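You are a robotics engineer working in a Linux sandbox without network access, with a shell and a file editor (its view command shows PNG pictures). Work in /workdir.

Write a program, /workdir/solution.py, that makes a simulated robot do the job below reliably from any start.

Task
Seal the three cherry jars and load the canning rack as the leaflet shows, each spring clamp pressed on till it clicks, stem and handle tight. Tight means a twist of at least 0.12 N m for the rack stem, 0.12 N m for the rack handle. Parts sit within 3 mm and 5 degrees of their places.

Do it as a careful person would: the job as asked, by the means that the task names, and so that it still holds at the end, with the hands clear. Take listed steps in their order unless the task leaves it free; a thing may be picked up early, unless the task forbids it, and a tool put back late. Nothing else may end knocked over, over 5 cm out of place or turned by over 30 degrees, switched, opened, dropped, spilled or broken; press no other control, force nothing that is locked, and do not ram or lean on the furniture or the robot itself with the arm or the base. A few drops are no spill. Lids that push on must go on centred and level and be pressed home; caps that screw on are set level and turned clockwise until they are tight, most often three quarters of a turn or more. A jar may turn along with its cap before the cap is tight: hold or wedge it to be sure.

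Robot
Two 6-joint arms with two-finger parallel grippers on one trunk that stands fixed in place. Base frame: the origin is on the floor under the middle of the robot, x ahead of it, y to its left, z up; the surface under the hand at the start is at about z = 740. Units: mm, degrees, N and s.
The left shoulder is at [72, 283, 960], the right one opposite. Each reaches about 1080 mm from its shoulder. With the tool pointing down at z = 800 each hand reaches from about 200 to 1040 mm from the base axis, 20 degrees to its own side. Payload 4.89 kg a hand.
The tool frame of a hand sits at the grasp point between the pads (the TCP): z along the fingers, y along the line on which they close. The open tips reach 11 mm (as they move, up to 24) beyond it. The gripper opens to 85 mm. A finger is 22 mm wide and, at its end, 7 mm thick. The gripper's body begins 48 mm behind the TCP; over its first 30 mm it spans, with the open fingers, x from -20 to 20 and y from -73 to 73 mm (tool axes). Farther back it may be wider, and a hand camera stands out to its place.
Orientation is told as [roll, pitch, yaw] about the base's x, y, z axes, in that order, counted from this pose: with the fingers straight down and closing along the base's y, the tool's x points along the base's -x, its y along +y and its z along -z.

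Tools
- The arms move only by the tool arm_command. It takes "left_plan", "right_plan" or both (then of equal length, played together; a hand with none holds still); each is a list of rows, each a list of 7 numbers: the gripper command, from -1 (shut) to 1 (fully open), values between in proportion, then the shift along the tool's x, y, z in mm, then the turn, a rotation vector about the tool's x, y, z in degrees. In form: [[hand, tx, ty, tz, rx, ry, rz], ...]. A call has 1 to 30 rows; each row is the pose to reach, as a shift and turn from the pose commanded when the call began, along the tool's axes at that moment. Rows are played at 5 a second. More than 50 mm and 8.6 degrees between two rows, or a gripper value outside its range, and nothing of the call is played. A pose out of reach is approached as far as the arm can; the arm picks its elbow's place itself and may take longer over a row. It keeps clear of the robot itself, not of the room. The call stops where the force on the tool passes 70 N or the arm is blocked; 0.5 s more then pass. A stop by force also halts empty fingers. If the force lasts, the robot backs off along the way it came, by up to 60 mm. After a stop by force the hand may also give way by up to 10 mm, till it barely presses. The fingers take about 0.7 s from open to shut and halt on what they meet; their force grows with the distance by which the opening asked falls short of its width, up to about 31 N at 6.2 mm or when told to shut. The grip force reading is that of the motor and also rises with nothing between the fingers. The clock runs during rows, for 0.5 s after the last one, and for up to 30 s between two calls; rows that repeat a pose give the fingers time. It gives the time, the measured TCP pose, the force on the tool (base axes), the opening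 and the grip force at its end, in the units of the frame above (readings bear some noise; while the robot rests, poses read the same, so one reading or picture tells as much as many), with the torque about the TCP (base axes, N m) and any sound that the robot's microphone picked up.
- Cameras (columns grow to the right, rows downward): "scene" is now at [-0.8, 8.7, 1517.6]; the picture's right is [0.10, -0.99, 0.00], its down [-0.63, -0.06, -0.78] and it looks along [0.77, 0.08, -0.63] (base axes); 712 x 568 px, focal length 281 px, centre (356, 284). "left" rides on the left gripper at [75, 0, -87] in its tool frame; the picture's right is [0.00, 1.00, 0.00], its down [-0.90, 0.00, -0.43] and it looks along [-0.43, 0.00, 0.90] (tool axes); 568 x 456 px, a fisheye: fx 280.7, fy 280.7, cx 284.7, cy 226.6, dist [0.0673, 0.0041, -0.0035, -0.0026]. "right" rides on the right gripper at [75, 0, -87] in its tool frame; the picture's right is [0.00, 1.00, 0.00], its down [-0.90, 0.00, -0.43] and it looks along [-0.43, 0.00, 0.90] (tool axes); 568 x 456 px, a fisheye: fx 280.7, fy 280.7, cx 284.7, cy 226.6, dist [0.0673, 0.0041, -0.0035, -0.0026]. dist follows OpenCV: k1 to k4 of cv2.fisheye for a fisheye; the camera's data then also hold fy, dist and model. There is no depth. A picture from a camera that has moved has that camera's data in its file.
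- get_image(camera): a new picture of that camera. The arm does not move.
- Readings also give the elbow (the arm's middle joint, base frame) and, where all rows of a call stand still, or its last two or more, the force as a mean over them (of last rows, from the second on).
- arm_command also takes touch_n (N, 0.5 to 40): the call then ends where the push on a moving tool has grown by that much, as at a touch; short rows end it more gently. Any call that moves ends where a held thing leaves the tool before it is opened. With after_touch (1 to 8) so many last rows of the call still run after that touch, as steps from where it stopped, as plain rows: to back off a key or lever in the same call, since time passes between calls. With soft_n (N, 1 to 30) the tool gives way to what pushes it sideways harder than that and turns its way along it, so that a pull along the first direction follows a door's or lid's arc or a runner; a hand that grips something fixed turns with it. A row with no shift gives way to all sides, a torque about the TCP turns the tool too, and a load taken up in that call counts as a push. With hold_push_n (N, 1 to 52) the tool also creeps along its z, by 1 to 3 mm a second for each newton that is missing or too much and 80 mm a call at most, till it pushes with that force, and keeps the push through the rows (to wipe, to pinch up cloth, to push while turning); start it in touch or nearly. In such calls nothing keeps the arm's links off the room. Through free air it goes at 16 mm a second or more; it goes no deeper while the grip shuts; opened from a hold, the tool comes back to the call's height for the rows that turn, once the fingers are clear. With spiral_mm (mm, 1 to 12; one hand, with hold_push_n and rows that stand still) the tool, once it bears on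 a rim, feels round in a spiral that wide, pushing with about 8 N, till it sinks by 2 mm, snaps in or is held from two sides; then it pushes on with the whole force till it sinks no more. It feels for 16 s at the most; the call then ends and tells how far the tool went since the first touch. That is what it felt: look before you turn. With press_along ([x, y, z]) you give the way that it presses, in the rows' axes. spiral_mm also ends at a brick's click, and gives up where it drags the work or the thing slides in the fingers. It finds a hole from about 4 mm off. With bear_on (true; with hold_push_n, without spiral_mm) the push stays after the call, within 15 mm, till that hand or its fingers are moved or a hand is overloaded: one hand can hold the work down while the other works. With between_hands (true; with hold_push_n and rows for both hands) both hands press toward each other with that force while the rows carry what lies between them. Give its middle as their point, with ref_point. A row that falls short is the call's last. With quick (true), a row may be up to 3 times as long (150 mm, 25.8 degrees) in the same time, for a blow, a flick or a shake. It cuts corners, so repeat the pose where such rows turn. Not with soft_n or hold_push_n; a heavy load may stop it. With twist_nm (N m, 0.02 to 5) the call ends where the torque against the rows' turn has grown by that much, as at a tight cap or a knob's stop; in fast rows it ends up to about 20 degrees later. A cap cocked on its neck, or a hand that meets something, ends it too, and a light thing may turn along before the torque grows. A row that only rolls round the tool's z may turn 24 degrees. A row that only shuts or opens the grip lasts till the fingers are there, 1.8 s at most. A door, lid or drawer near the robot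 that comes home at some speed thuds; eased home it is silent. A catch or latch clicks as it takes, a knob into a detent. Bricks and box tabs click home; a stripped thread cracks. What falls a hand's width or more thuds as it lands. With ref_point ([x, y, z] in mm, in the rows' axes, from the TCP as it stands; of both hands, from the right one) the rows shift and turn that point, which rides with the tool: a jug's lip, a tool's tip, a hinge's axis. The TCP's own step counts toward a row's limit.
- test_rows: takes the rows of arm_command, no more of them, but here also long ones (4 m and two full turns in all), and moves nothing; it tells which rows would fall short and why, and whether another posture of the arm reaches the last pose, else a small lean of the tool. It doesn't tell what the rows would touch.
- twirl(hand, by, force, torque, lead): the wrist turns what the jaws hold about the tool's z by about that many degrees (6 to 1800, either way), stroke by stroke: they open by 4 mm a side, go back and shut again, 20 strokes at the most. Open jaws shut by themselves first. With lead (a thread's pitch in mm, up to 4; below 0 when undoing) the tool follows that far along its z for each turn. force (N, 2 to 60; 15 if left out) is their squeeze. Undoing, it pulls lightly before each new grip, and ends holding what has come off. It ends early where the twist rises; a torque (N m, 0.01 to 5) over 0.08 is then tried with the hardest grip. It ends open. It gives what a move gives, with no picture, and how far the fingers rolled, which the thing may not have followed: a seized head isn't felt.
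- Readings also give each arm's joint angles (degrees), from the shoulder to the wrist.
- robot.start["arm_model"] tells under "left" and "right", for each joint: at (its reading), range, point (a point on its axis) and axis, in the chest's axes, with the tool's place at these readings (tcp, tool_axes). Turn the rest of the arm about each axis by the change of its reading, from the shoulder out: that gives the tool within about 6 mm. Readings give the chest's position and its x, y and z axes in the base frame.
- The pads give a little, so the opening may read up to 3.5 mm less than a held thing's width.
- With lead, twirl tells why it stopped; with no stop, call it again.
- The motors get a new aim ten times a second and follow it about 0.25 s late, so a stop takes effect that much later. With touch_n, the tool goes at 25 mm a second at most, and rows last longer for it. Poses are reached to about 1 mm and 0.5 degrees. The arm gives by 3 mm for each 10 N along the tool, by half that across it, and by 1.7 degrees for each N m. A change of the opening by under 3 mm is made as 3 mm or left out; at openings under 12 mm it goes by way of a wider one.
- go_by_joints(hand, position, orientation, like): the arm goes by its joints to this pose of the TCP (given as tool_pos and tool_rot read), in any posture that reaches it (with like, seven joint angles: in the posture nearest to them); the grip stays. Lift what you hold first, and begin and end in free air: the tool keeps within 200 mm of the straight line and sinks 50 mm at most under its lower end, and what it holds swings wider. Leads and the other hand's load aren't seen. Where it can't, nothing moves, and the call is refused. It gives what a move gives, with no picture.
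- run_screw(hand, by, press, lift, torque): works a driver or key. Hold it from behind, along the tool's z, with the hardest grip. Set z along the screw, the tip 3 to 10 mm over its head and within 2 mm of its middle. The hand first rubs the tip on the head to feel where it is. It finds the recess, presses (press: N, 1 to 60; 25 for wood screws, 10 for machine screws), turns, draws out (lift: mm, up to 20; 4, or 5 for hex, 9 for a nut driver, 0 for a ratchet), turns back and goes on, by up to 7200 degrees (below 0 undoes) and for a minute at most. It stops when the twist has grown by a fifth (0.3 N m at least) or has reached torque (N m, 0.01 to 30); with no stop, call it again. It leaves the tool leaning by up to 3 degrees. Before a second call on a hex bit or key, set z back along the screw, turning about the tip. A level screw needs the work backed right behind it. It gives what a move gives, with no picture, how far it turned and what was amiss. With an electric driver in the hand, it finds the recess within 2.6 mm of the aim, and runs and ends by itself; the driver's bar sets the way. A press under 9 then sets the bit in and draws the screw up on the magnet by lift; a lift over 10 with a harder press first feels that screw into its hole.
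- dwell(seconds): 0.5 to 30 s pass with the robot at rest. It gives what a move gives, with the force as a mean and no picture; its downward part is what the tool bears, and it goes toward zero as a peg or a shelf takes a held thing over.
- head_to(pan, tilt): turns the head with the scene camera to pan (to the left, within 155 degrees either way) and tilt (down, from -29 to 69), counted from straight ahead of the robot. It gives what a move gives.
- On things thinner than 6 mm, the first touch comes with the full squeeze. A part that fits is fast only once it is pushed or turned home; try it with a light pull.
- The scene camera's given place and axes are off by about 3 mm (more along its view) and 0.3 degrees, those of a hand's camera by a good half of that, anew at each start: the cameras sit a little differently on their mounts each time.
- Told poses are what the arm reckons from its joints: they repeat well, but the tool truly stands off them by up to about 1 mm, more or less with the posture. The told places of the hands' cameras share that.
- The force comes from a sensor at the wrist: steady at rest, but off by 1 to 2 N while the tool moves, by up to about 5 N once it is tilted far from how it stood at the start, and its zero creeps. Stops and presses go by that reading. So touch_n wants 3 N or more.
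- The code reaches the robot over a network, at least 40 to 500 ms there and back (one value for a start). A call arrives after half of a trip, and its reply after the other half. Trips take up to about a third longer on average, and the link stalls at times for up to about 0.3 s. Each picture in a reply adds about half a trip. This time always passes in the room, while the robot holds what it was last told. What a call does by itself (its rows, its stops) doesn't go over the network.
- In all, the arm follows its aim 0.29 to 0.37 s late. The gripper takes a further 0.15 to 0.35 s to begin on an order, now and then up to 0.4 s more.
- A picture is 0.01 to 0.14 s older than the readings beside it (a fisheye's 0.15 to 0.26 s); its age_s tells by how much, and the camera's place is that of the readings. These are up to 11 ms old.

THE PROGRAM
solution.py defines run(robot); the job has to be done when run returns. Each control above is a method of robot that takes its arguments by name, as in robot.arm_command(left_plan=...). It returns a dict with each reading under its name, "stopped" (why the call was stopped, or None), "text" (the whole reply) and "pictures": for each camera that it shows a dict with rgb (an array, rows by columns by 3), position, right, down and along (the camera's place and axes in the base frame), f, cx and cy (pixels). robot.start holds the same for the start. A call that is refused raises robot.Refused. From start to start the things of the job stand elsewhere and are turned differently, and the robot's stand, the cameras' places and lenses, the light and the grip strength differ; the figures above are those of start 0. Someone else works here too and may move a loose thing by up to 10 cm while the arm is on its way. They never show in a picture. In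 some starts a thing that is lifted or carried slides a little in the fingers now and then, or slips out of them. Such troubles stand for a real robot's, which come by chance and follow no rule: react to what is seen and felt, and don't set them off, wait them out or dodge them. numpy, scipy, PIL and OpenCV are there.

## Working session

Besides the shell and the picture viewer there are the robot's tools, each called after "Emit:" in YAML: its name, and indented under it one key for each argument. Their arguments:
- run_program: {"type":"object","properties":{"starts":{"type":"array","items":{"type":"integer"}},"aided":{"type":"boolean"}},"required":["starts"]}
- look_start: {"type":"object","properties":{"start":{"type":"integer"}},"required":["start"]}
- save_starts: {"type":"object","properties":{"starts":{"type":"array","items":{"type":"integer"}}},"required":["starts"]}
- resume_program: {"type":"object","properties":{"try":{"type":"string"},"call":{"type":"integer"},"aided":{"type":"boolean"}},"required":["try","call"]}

Start 0 reads:
time: 0.0
left_tool_pos: [636.5, 336.1, 1023.3]
left_tool_rot: [0.0, 0.0, 0.0]
left_contact_force: [0.0, 0.0, 0.0]
left_moment: [0.0, 0.0, 0.0]
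left_opening: 85.1
left_finger_force: 0.0
left_joint angles: [-5.0, 12.3, 0.0, 94.0, 106.3, 90.0, -5.0]
left_elbow: [151.1, 421.0, 1374.9]
right_tool_pos: [541.2, -293.5, 1022.3]
right_tool_rot: [0.0, 0.1, 0.1]
right_contact_force: [0.0, 0.0, 0.0]
right_moment: [0.0, 0.0, 0.0]
right_opening: 85.1
right_finger_force: 0.1
right_joint angles: [-0.9, 0.9, 0.0, 107.0, 107.8, 90.0, -1.0]
right_elbow: [67.0, -413.0, 1385.1]
chest position: [0.0, -0.1, 960.0]
chest axes: [[1.0, 0.0, 0.0], [0.0, 1.0, 0.0], [0.0, 0.0, 1.0]]
head pan, tilt: [5.8, 39.1]
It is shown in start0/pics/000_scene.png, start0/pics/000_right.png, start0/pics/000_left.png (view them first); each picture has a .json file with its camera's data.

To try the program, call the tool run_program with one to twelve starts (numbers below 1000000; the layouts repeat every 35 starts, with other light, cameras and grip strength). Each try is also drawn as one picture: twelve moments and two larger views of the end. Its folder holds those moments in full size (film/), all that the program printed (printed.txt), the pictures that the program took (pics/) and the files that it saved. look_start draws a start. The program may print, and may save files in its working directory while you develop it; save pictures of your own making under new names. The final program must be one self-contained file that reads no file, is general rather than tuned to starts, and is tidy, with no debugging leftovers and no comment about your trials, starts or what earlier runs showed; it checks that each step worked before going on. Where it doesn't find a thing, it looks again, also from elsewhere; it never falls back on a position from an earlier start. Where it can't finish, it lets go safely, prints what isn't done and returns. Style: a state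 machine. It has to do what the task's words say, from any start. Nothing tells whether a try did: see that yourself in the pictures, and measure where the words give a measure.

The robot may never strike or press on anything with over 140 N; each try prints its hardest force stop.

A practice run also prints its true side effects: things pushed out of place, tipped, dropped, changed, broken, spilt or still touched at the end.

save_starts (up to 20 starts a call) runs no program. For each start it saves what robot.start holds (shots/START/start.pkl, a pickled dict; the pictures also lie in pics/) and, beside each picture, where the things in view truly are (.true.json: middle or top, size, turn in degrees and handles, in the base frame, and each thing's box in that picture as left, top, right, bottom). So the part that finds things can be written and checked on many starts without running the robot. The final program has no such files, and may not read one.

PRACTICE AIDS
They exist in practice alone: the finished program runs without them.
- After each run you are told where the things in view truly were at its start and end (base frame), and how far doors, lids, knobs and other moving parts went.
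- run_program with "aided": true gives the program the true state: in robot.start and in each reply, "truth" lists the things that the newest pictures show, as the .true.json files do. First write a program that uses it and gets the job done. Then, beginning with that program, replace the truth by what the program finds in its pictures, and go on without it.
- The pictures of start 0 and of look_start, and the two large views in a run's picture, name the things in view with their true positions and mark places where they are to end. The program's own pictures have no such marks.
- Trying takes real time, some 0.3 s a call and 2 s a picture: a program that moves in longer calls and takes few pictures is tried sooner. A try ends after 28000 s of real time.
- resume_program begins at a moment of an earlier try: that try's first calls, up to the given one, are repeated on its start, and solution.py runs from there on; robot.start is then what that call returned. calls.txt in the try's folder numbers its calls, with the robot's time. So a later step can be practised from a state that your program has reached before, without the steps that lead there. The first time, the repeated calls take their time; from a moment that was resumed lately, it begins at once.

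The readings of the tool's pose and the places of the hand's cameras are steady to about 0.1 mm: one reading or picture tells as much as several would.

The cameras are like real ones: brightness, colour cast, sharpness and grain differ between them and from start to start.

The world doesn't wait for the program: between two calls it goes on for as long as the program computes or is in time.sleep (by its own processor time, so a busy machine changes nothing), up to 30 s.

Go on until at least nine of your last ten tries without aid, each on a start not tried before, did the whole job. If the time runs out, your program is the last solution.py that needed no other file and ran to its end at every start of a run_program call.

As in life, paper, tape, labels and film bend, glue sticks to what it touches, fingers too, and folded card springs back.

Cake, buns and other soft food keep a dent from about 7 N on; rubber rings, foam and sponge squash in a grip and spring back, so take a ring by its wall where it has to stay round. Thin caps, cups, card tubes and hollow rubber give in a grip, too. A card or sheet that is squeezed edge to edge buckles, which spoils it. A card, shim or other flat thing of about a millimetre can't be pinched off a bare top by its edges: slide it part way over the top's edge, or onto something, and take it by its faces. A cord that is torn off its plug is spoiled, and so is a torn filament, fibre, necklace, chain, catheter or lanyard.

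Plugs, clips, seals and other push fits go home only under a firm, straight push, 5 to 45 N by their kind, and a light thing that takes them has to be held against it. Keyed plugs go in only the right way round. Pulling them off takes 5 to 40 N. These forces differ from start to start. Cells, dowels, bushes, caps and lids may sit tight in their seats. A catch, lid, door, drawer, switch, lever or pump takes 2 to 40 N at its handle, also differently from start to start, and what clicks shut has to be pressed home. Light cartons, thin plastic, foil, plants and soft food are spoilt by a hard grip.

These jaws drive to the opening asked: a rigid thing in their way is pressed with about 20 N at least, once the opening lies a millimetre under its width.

```bash
cd /workdir; ls -laR . | head -50; cat start0/pics/*.json; nproc; free -g; python3 -c "import cv2, numpy, scipy; print(cv2.__version__, numpy.__version__, scipy.__version__)"; pip list 2>/dev/null
```

```text
.:
total 16
drwxr-xr-x  4 agent agent 4096 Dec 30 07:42 .
drwxr-xr-x 22 root  root  4096 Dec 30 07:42 ..
drwxr-xr-x  2 agent agent 4096 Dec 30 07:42 pics
drwxr-xr-x  3 agent agent 4096 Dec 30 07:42 start0

./pics:
total 8
drwxr-xr-x 2 agent agent 4096 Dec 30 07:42 .
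drwxr-xr-x 4 agent agent 4096 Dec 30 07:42 ..

./start0:
total 12
drwxr-xr-x 3 agent agent 4096 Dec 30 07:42 .
drwxr-xr-x 4 agent agent 4096 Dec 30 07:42 ..
drwxr-xr-x 2 agent agent 4096 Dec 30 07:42 pics

./start0/pics:
total 1372
drwxr-xr-x 2 agent agent   4096 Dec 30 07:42 .
drwxr-xr-x 3 agent agent   4096 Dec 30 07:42 ..
-rw-r--r-- 1 agent agent    270 Jan  1  1970 000_left.json
-rw-r--r-- 1 agent agent 379794 Jan  1  1970 000_left.png
-rw-r--r-- 1 agent agent    271 Jan  1  1970 000_right.json
-rw-r--r-- 1 agent agent 370409 Jan  1  1970 000_right.png
-rw-r--r-- 1 agent agent    192 Jan  1  1970 000_scene.json
-rw-r--r-- 1 agent agent 630449 Jan  1  1970 000_scene.png
{"position": [561.0, 336.8, 1111.2], "right": [-0.0007, 1.0, 0.0003], "down": [0.9029, 0.0006, 0.4298], "along": [0.4298, 0.0006, -0.9029], "f": 280.7, "cx": 284.7, "cy": 226.6, "fy": 280.7, "dist": [0.0673, 0.0041, -0.0035, -0.0026], "model": "fisheye", "age_s": 0.203}{"position": [466.3, -294.8, 1109.8], "right": [-0.0015, 1.0, 0.0003], "down": [0.9039, 0.0012, 0.4278], "along": [0.4278, 0.0009, -0.9039], "f": 280.7, "cx": 284.7, "cy": 226.6, "fy": 280.7, "dist": [0.0673, 0.0041, -0.0035, -0.0026], "model": "fisheye", "age_s": 0.197}{"position": [-0.8, 8.7, 1517.6], "right": [0.1012, -0.9949, 0.0], "down": [-0.6281, -0.0639, -0.7755], "along": [0.7716, 0.0785, -0.6313], "f": 281.2, "cx": 356.0, "cy": 284.0, "age_s": 0.12}2
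               total        used        free      shared  buff/cache   available
Mem:               3           0           3           0           0           3
Swap:              0           0           0
4.12.0 2.3.5 1.16.1
```

View /workdir/start0/pics/000_scene.png

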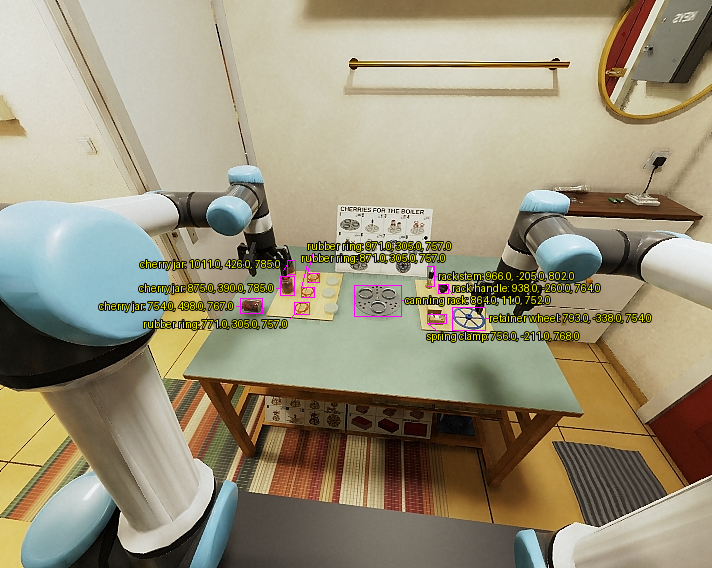

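View /workdir/start0/pics/000_right.png

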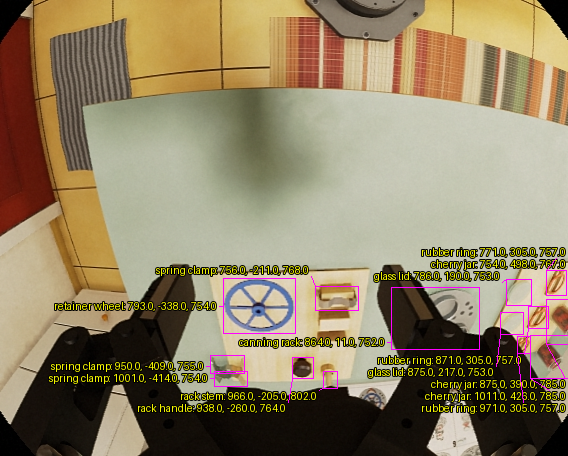

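View /workdir/start0/pics/000_left.png

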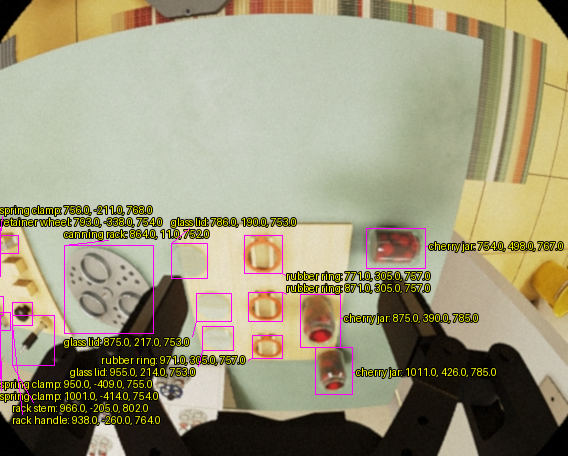

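Emit:
save_starts:
  starts: [0,1,2,3,4,5,6,7,8,9,10,11,12,13,14,15,16,17,18,19]

```text
shots/0: start.pkl, pics/000_scene.true.json, pics/000_right.true.json, pics/000_left.true.json
shots/1: start.pkl, pics/000_scene.true.json, pics/000_right.true.json, pics/000_left.true.json
shots/2: start.pkl, pics/000_scene.true.json, pics/000_right.true.json, pics/000_left.true.json
shots/3: start.pkl, pics/000_scene.true.json, pics/000_right.true.json, pics/000_left.true.json
shots/4: start.pkl, pics/000_scene.true.json, pics/000_right.true.json, pics/000_left.true.json
shots/5: start.pkl, pics/000_scene.true.json, pics/000_right.true.json, pics/000_left.true.json
shots/6: start.pkl, pics/000_scene.true.json, pics/000_right.true.json, pics/000_left.true.json
shots/7: start.pkl, pics/000_scene.true.json, pics/000_right.true.json, pics/000_left.true.json
shots/8: start.pkl, pics/000_scene.true.json, pics/000_right.true.json, pics/000_left.true.json
shots/9: start.pkl, pics/000_scene.true.json, pics/000_right.true.json, pics/000_left.true.json
shots/10: start.pkl, pics/000_scene.true.json, pics/000_right.true.json, pics/000_left.true.json
shots/11: start.pkl, pics/000_scene.true.json, pics/000_right.true.json, pics/000_left.true.json
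shots/12: start.pkl, pics/000_scene.true.json, pics/000_right.true.json, pics/000_left.true.json
shots/13: start.pkl, pics/000_scene.true.json, pics/000_right.true.json, pics/000_left.true.json
shots/14: start.pkl, pics/000_scene.true.json, pics/000_right.true.json, pics/000_left.true.json
shots/15: start.pkl, pics/000_scene.true.json, pics/000_right.true.json, pics/000_left.true.json
shots/16: start.pkl, pics/000_scene.true.json, pics/000_right.true.json, pics/000_left.true.json
shots/17: start.pkl, pics/000_scene.true.json, pics/000_right.true.json, pics/000_left.true.json
shots/18: start.pkl, pics/000_scene.true.json, pics/000_right.true.json, pics/000_left.true.json
shots/19: start.pkl, pics/000_scene.true.json, pics/000_right.true.json, pics/000_left.true.json
```

Emit:
look_start:
  start: 1

```text
time: 0.0
left_tool_pos: [563.3, 285.3, 1029.4]
left_tool_rot: [0.0, 0.0, 0.0]
left_contact_force: [0.0, 0.0, 0.0]
left_moment: [0.0, 0.0, 0.0]
left_opening: 85.2
left_finger_force: 0.0
left_joint angles: [0.1, 3.8, 0.0, 102.9, 106.7, 90.0, 0.1]
left_elbow: [87.9, 413.1, 1384.0]
right_tool_pos: [654.2, -293.9, 1034.5]
right_tool_rot: [0.0, 0.0, 0.0]
right_contact_force: [0.0, 0.0, 0.0]
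right_moment: [0.0, 0.0, 0.0]
right_opening: 85.2
right_finger_force: 0.0
right_joint angles: [-0.8, 15.3, 0.0, 88.5, 103.8, 90.0, -0.7]
right_elbow: [172.3, -414.8, 1370.0]
chest position: [0.0, -0.1, 959.9]
chest axes: [[1.0, -0.0002, 0.0], [0.0002, 1.0, 0.0], [0.0, 0.0, 1.0]]
head pan, tilt: [-4.8, 38.5]
pictures: runs/002_start1/pics/000_scene.png, runs/002_start1/pics/000_right.png, runs/002_start1/pics/000_left.png
```

```bash
cd /workdir; ls -R shots/0; cat shots/0/pics/000_scene.true.json; echo; cat shots/0/pics/000_left.true.json; echo; python3 -c "
import pickle
d=pickle.load(open('shots/0/start.pkl','rb'))
for k,v in d.items():
    if k=='pictures':
        for c,p in v.items(): print(c,{a:(b if a!='rgb' else b.shape) for a,b in p.items()})
    else: print(k,repr(v))
"
```

```text
shots/0:
pics
start.pkl

shots/0/pics:
000_left.json
000_left.png
000_left.true.json
000_right.json
000_right.png
000_right.true.json
000_scene.json
000_scene.png
000_scene.true.json
{"time_s": 0.0, "things": [{"name": "canning rack", "centre": [864.0, 11.0, 752.0], "size": [190.0, 190.0, 24.0], "yaw": 154.0, "tilt": 0, "foot_top_z": [740.0, 764.0], "box": [354, 285, 401, 316]}, {"name": "cherry jar", "centre": [754.0, 498.0, 767.0], "size": [56.0, 56.0, 74.0], "yaw": 176.0, "tilt": 88, "foot_top_z": [727.0, 807.0], "box": [240, 298, 262, 313]}, {"name": "rubber ring", "centre": [771.0, 305.0, 757.0], "size": [64.0, 56.0, 2.0], "yaw": -180.0, "tilt": 0, "foot_top_z": [756.0, 758.0], "box": [294, 302, 309, 314]}, {"name": "glass lid", "centre": [786.0, 190.0, 753.0], "size": [56.0, 56.0, 11.0], "yaw": -147.0, "tilt": 0, "foot_top_z": [748.0, 759.0]}, {"name": "cherry jar", "centre": [875.0, 390.0, 785.0], "size": [56.0, 56.0, 74.0], "yaw": -90.0, "tilt": 0, "foot_top_z": [748.0, 821.0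], "box": [280, 276, 294, 295]}, {"name": "rubber ring", "centre": [871.0, 305.0, 757.0], "size": [64.0, 56.0, 2.0], "yaw": -180.0, "tilt": 0, "foot_top_z": [756.0, 758.0], "box": [301, 287, 314, 297]}, {"name": "glass lid", "centre": [875.0, 217.0, 753.0], "size": [56.0, 56.0, 11.0], "yaw": -90.0, "tilt": 0, "foot_top_z": [748.0, 759.0]}, {"name": "cherry jar", "centre": [1011.0, 426.0, 785.0], "size": [56.0, 56.0, 74.0], "yaw": -114.0, "tilt": 0, "foot_top_z": [748.0, 821.0], "box": [287, 260, 295, 274]}, {"name": "rubber ring", "centre": [971.0, 305.0, 757.0], "size": [64.0, 56.0, 2.0], "yaw": -180.0, "tilt": 0, "foot_top_z": [756.0, 758.0], "box": [307, 273, 319, 282]}, {"name": "glass lid", "centre": [955.0, 214.0, 753.0], "size": [56.0, 56.0, 11.0], "yaw": -18.0, "tilt": 0, "foot_top_z": [748.0, 759.0]}, {"name": "retainer wheel", "centre": [793.0, -338.0, 754.0], "size": [120.0, 120.0, 12.0], "yaw": -88.0, "tilt": 0, "foot_top_z": [748.0, 760.0], "box": [452, 307, 485, 330]}, {"name": "spring clamp", "centre": [756.0, -211.0, 768.0], "size": [67.0, 14.0, 36.0], "yaw": -88.0, "tilt": 0, "foot_top_z": [750.0, 786.0], "box": [427, 314, 446, 323]}, {"name": "spring clamp", "centre": [950.0, -409.0, 755.0], "size": [67.0, 14.0, 36.0], "yaw": 94.0, "tilt": 90, "foot_top_z": [748.0, 762.0]}, {"name": "spring clamp", "centre": [1001.0, -414.0, 754.0], "size": [67.0, 14.0, 36.0], "yaw": -71.0, "tilt": 91, "foot_top_z": [739.0, 768.0]}, {"name": "rack stem", "centre": [966.0, -205.0, 802.0], "size": [20.0, 23.0, 108.0], "yaw": -88.0, "tilt": 0, "foot_top_z": [748.0, 856.0], "box": [427, 266, 434, 286]}, {"name": "rack handle", "centre": [938.0, -260.0, 764.0], "size": [40.0, 38.0, 32.0], "yaw": 24.0, "tilt": 0, "foot_top_z": [748.0, 780.0], "box": [438, 284, 448, 293]}]}
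{"time_s": 0.0, "things": [{"name": "canning rack", "centre": [864.0, 11.0, 752.0], "size": [190.0, 190.0, 24.0], "yaw": 154.0, "tilt": 0, "foot_top_z": [740.0, 764.0], "box": [64, 245, 153, 333]}, {"name": "cherry jar", "centre": [754.0, 498.0, 767.0], "size": [56.0, 56.0, 74.0], "yaw": 176.0, "tilt": 88, "foot_top_z": [727.0, 807.0], "box": [366, 228, 425, 268]}, {"name": "rubber ring", "centre": [771.0, 305.0, 757.0], "size": [64.0, 56.0, 2.0], "yaw": -180.0, "tilt": 0, "foot_top_z": [756.0, 758.0], "box": [244, 235, 282, 273]}, {"name": "glass lid", "centre": [786.0, 190.0, 753.0], "size": [56.0, 56.0, 11.0], "yaw": -147.0, "tilt": 0, "foot_top_z": [748.0, 759.0], "box": [171, 243, 207, 278]}, {"name": "cherry jar", "centre": [875.0, 390.0, 785.0], "size": [56.0, 56.0, 74.0], "yaw": -90.0, "tilt": 0, "foot_top_z": [748.0, 821.0], "box": [300, 294, 340, 347]}, {"name": "rubber ring", "centre": [871.0, 305.0, 757.0], "size": [64.0, 56.0, 2.0], "yaw": -180.0, "tilt": 0, "foot_top_z": [756.0, 758.0], "box": [248, 292, 282, 321]}, {"name": "glass lid", "centre": [875.0, 217.0, 753.0], "size": [56.0, 56.0, 11.0], "yaw": -90.0, "tilt": 0, "foot_top_z": [748.0, 759.0], "box": [196, 293, 231, 321]}, {"name": "cherry jar", "centre": [1011.0, 426.0, 785.0], "size": [56.0, 56.0, 74.0], "yaw": -114.0, "tilt": 0, "foot_top_z": [748.0, 821.0], "box": [315, 347, 352, 394]}, {"name": "rubber ring", "centre": [971.0, 305.0, 757.0], "size": [64.0, 56.0, 2.0], "yaw": -180.0, "tilt": 0, "foot_top_z": [756.0, 758.0], "box": [252, 335, 282, 358]}, {"name": "glass lid", "centre": [955.0, 214.0, 753.0], "size": [56.0, 56.0, 11.0], "yaw": -18.0, "tilt": 0, "foot_top_z": [748.0, 759.0], "box": [202, 326, 233, 350]}, {"name": "retainer wheel", "centre": [793.0, -338.0, 754.0], "size": [120.0, 120.0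, 12.0], "yaw": -88.0, "tilt": 0, "foot_top_z": [748.0, 760.0], "box": [-34, 228, 0, 276]}, {"name": "spring clamp", "centre": [756.0, -211.0, 768.0], "size": [67.0, 14.0, 36.0], "yaw": -88.0, "tilt": 0, "foot_top_z": [750.0, 786.0], "box": [-13, 235, 18, 253]}, {"name": "spring clamp", "centre": [950.0, -409.0, 755.0], "size": [67.0, 14.0, 36.0], "yaw": 94.0, "tilt": 90, "foot_top_z": [748.0, 762.0], "box": [-19, 296, 3, 315]}, {"name": "spring clamp", "centre": [1001.0, -414.0, 754.0], "size": [67.0, 14.0, 36.0], "yaw": -71.0, "tilt": 91, "foot_top_z": [739.0, 768.0], "box": [-8, 312, 10, 330]}, {"name": "rack stem", "centre": [966.0, -205.0, 802.0], "size": [20.0, 23.0, 108.0], "yaw": -88.0, "tilt": 0, "foot_top_z": [748.0, 856.0], "box": [12, 315, 54, 365]}, {"name": "rack handle", "centre": [938.0, -260.0, 764.0], "size": [40.0, 38.0, 32.0], "yaw": 24.0, "tilt": 0, "foot_top_z": [748.0, 780.0], "box": [12, 302, 32, 325]}]}
stopped None
text 'time: 0.0\nleft_tool_pos: [636.5, 336.1, 1023.3]\nleft_tool_rot: [0.0, 0.0, 0.0]\nleft_contact_force: [0.0, 0.0, 0.0]\nleft_moment: [0.0, 0.0, 0.0]\nleft_opening: 85.1\nleft_finger_force: 0.0\nleft_joint angles: [-5.0, 12.3, 0.0, 94.0, 106.3, 90.0, -5.0]\nleft_elbow: [151.1, 421.0, 1374.9]\nright_tool_pos: [541.2, -293.5, 1022.3]\nright_tool_rot: [0.0, 0.1, 0.1]\nright_contact_force: [0.0, 0.0, 0.0]\nright_moment: [0.0, 0.0, 0.0]\nright_opening: 85.1\nright_finger_force: 0.1\nright_joint angles: [-0.9, 0.9, 0.0, 107.0, 107.8, 90.0, -1.0]\nright_elbow: [67.0, -413.0, 1385.1]\nchest position: [0.0, -0.1, 960.0]\nchest axes: [[1.0, 0.0, 0.0], [0.0, 1.0, 0.0], [0.0, 0.0, 1.0]]\nhead pan, tilt: [5.8, 39.1]'
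time 0.0
left_tool_pos [636.5, 336.1, 1023.3]
left_tool_rot [0.0, 0.0, 0.0]
left_contact_force [0.0, 0.0, 0.0]
left_moment [0.0, 0.0, 0.0]
left_opening 85.1
left_finger_force 0.0
left_joint angles [-5.0, 12.3, 0.0, 94.0, 106.3, 90.0, -5.0]
left_elbow [151.1, 421.0, 1374.9]
right_tool_pos [541.2, -293.5, 1022.3]
right_tool_rot [0.0, 0.1, 0.1]
right_contact_force [0.0, 0.0, 0.0]
right_moment [0.0, 0.0, 0.0]
right_opening 85.1
right_finger_force 0.1
right_joint angles [-0.9, 0.9, 0.0, 107.0, 107.8, 90.0, -1.0]
right_elbow [67.0, -413.0, 1385.1]
chest position [0.0, -0.1, 960.0]
chest axes [[1.0, 0.0, 0.0], [0.0, 1.0, 0.0], [0.0, 0.0, 1.0]]
head pan, tilt [5.8, 39.1]
scene {'position': array([-8.0000e-01,  8.7000e+00,  1.5176e+03]), 'right': array([ 0.1012, -0.9949,  0.    ]), 'down': array([-0.6281, -0.0639, -0.7755]), 'along': array([ 0.7716,  0.0785, -0.6313]), 'f': 281.2, 'cx': 356.0, 'cy': 284.0, 'age_s': 0.12, 'rgb': (568, 712, 3)}
right {'position': array([ 466.3, -294.8, 1109.8]), 'right': array([-1.5e-03,  1.0e+00,  3.0e-04]), 'down': array([0.9039, 0.0012, 0.4278]), 'along': array([ 4.278e-01,  9.000e-04, -9.039e-01]), 'f': 280.7, 'cx': 284.7, 'cy': 226.6, 'fy': 280.7, 'dist': array([ 0.0673,  0.0041, -0.0035, -0.0026]), 'model': 'fisheye', 'age_s': 0.197, 'rgb': (456, 568, 3)}
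left {'position': array([ 561. ,  336.8, 1111.2]), 'right': array([-7.e-04,  1.e+00,  3.e-04]), 'down': array([9.029e-01, 6.000e-04, 4.298e-01]), 'along': array([ 4.298e-01,  6.000e-04, -9.029e-01]), 'f': 280.7, 'cx': 284.7, 'cy': 226.6, 'fy': 280.7, 'dist': array([ 0.0673,  0.0041, -0.0035, -0.0026]), 'model': 'fisheye', 'age_s': 0.203, 'rgb': (456, 568, 3)}
arm_model {'left': {'at': [-5.05, 12.28, 0.0, 94.02, 106.33, 89.97, -5.01], 'range': [[-170.0, 170.0], [-95.0, 112.0], [0.0, 0.0], [2.0, 164.0], [-66.0, 273.0], [-170.0, 170.0], [-175.0, 175.0]], 'point': [[60.0, 420.0, 0.0], [72.1, 282.5, 0.0], [72.1, 282.5, 0.0], [150.7, 421.0, 415.3], [525.4, 454.1, 305.2], [536.6, 327.6, 305.2], [636.3, 336.3, 205.3]], 'axis': [[0.0, 0.0, -1.0], [-0.088, 0.9961, 0.0], [0.0, 0.0, 0.0], [-0.088, 0.9961, 0.0], [0.088, -0.9961, 0.0], [0.9961, 0.088, 0.0006], [-0.0006, 0.0005, 1.0]], 'slides': [False, False, False, False, False, False, False], 'tcp': [636.4, 336.2, 63.3], 'tool_axes': [[-1.0, -0.0006, -0.0006], [-0.0006, 1.0, -0.0005], [0.0006, -0.0005, -1.0]]}, 'right': {'at': [-0.9, 0.88, 0.0, 107.01, 107.81, 90.01, -0.97], 'range': [[-170.0, 170.0], [-95.0, 112.0], [0.0, 0.0], [2.0, 164.0], [-66.0, 273.0], [-170.0, 170.0], [-175.0, 175.0]], 'point': [[60.0, -420.0, 0.0], [62.2, -282.0, 0.0], [62.2, -282.0, 0.0], [66.6, -413.1, 424.9], [439.6, -418.9, 304.5], [441.6, -292.0, 304.5], [541.5, -293.5, 204.4]], 'axis': [[0.0, 0.0, 1.0], [0.0156, 0.9999, 0.0], [0.0, 0.0, 0.0], [0.0156, 0.9999, 0.0], [-0.0156, -0.9999, 0.0], [-0.9999, 0.0156, 0.0015], [-0.0015, -0.0001, -1.0]], 'slides': [False, False, False, False, False, False, False], 'tcp': [541.2, -293.5, 62.3], 'tool_axes': [[-1.0, -0.0014, 0.0015], [-0.0014, 1.0, -0.0001], [-0.0015, -0.0001, -1.0]]}}
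```

View /workdir/runs/002_start1/pics/000_scene.png

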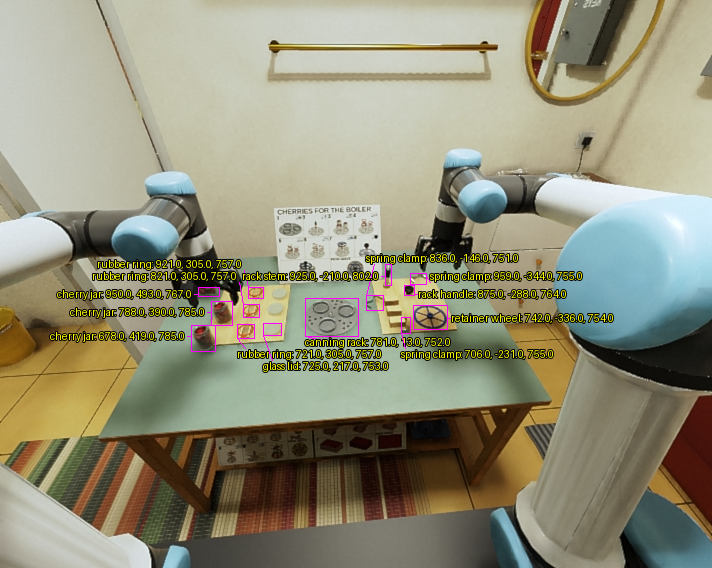

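Emit:
save_starts:
  starts: [20,21,22,23,24,25,26,27,28,29,30,31,32,33,34]

```text
shots/20: start.pkl, pics/000_scene.true.json, pics/000_right.true.json, pics/000_left.true.json
shots/21: start.pkl, pics/000_scene.true.json, pics/000_right.true.json, pics/000_left.true.json
shots/22: start.pkl, pics/000_scene.true.json, pics/000_right.true.json, pics/000_left.true.json
shots/23: start.pkl, pics/000_scene.true.json, pics/000_right.true.json, pics/000_left.true.json
shots/24: start.pkl, pics/000_scene.true.json, pics/000_right.true.json, pics/000_left.true.json
shots/25: start.pkl, pics/000_scene.true.json, pics/000_right.true.json, pics/000_left.true.json
shots/26: start.pkl, pics/000_scene.true.json, pics/000_right.true.json, pics/000_left.true.json
shots/27: start.pkl, pics/000_scene.true.json, pics/000_right.true.json, pics/000_left.true.json
shots/28: start.pkl, pics/000_scene.true.json, pics/000_right.true.json, pics/000_left.true.json
shots/29: start.pkl, pics/000_scene.true.json, pics/000_right.true.json, pics/000_left.true.json
shots/30: start.pkl, pics/000_scene.true.json, pics/000_right.true.json, pics/000_left.true.json
shots/31: start.pkl, pics/000_scene.true.json, pics/000_right.true.json, pics/000_left.true.json
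shots/32: start.pkl, pics/000_scene.true.json, pics/000_right.true.json, pics/000_left.true.json
shots/33: start.pkl, pics/000_scene.true.json, pics/000_right.true.json, pics/000_left.true.json
shots/34: start.pkl, pics/000_scene.true.json, pics/000_right.true.json, pics/000_left.true.json
```

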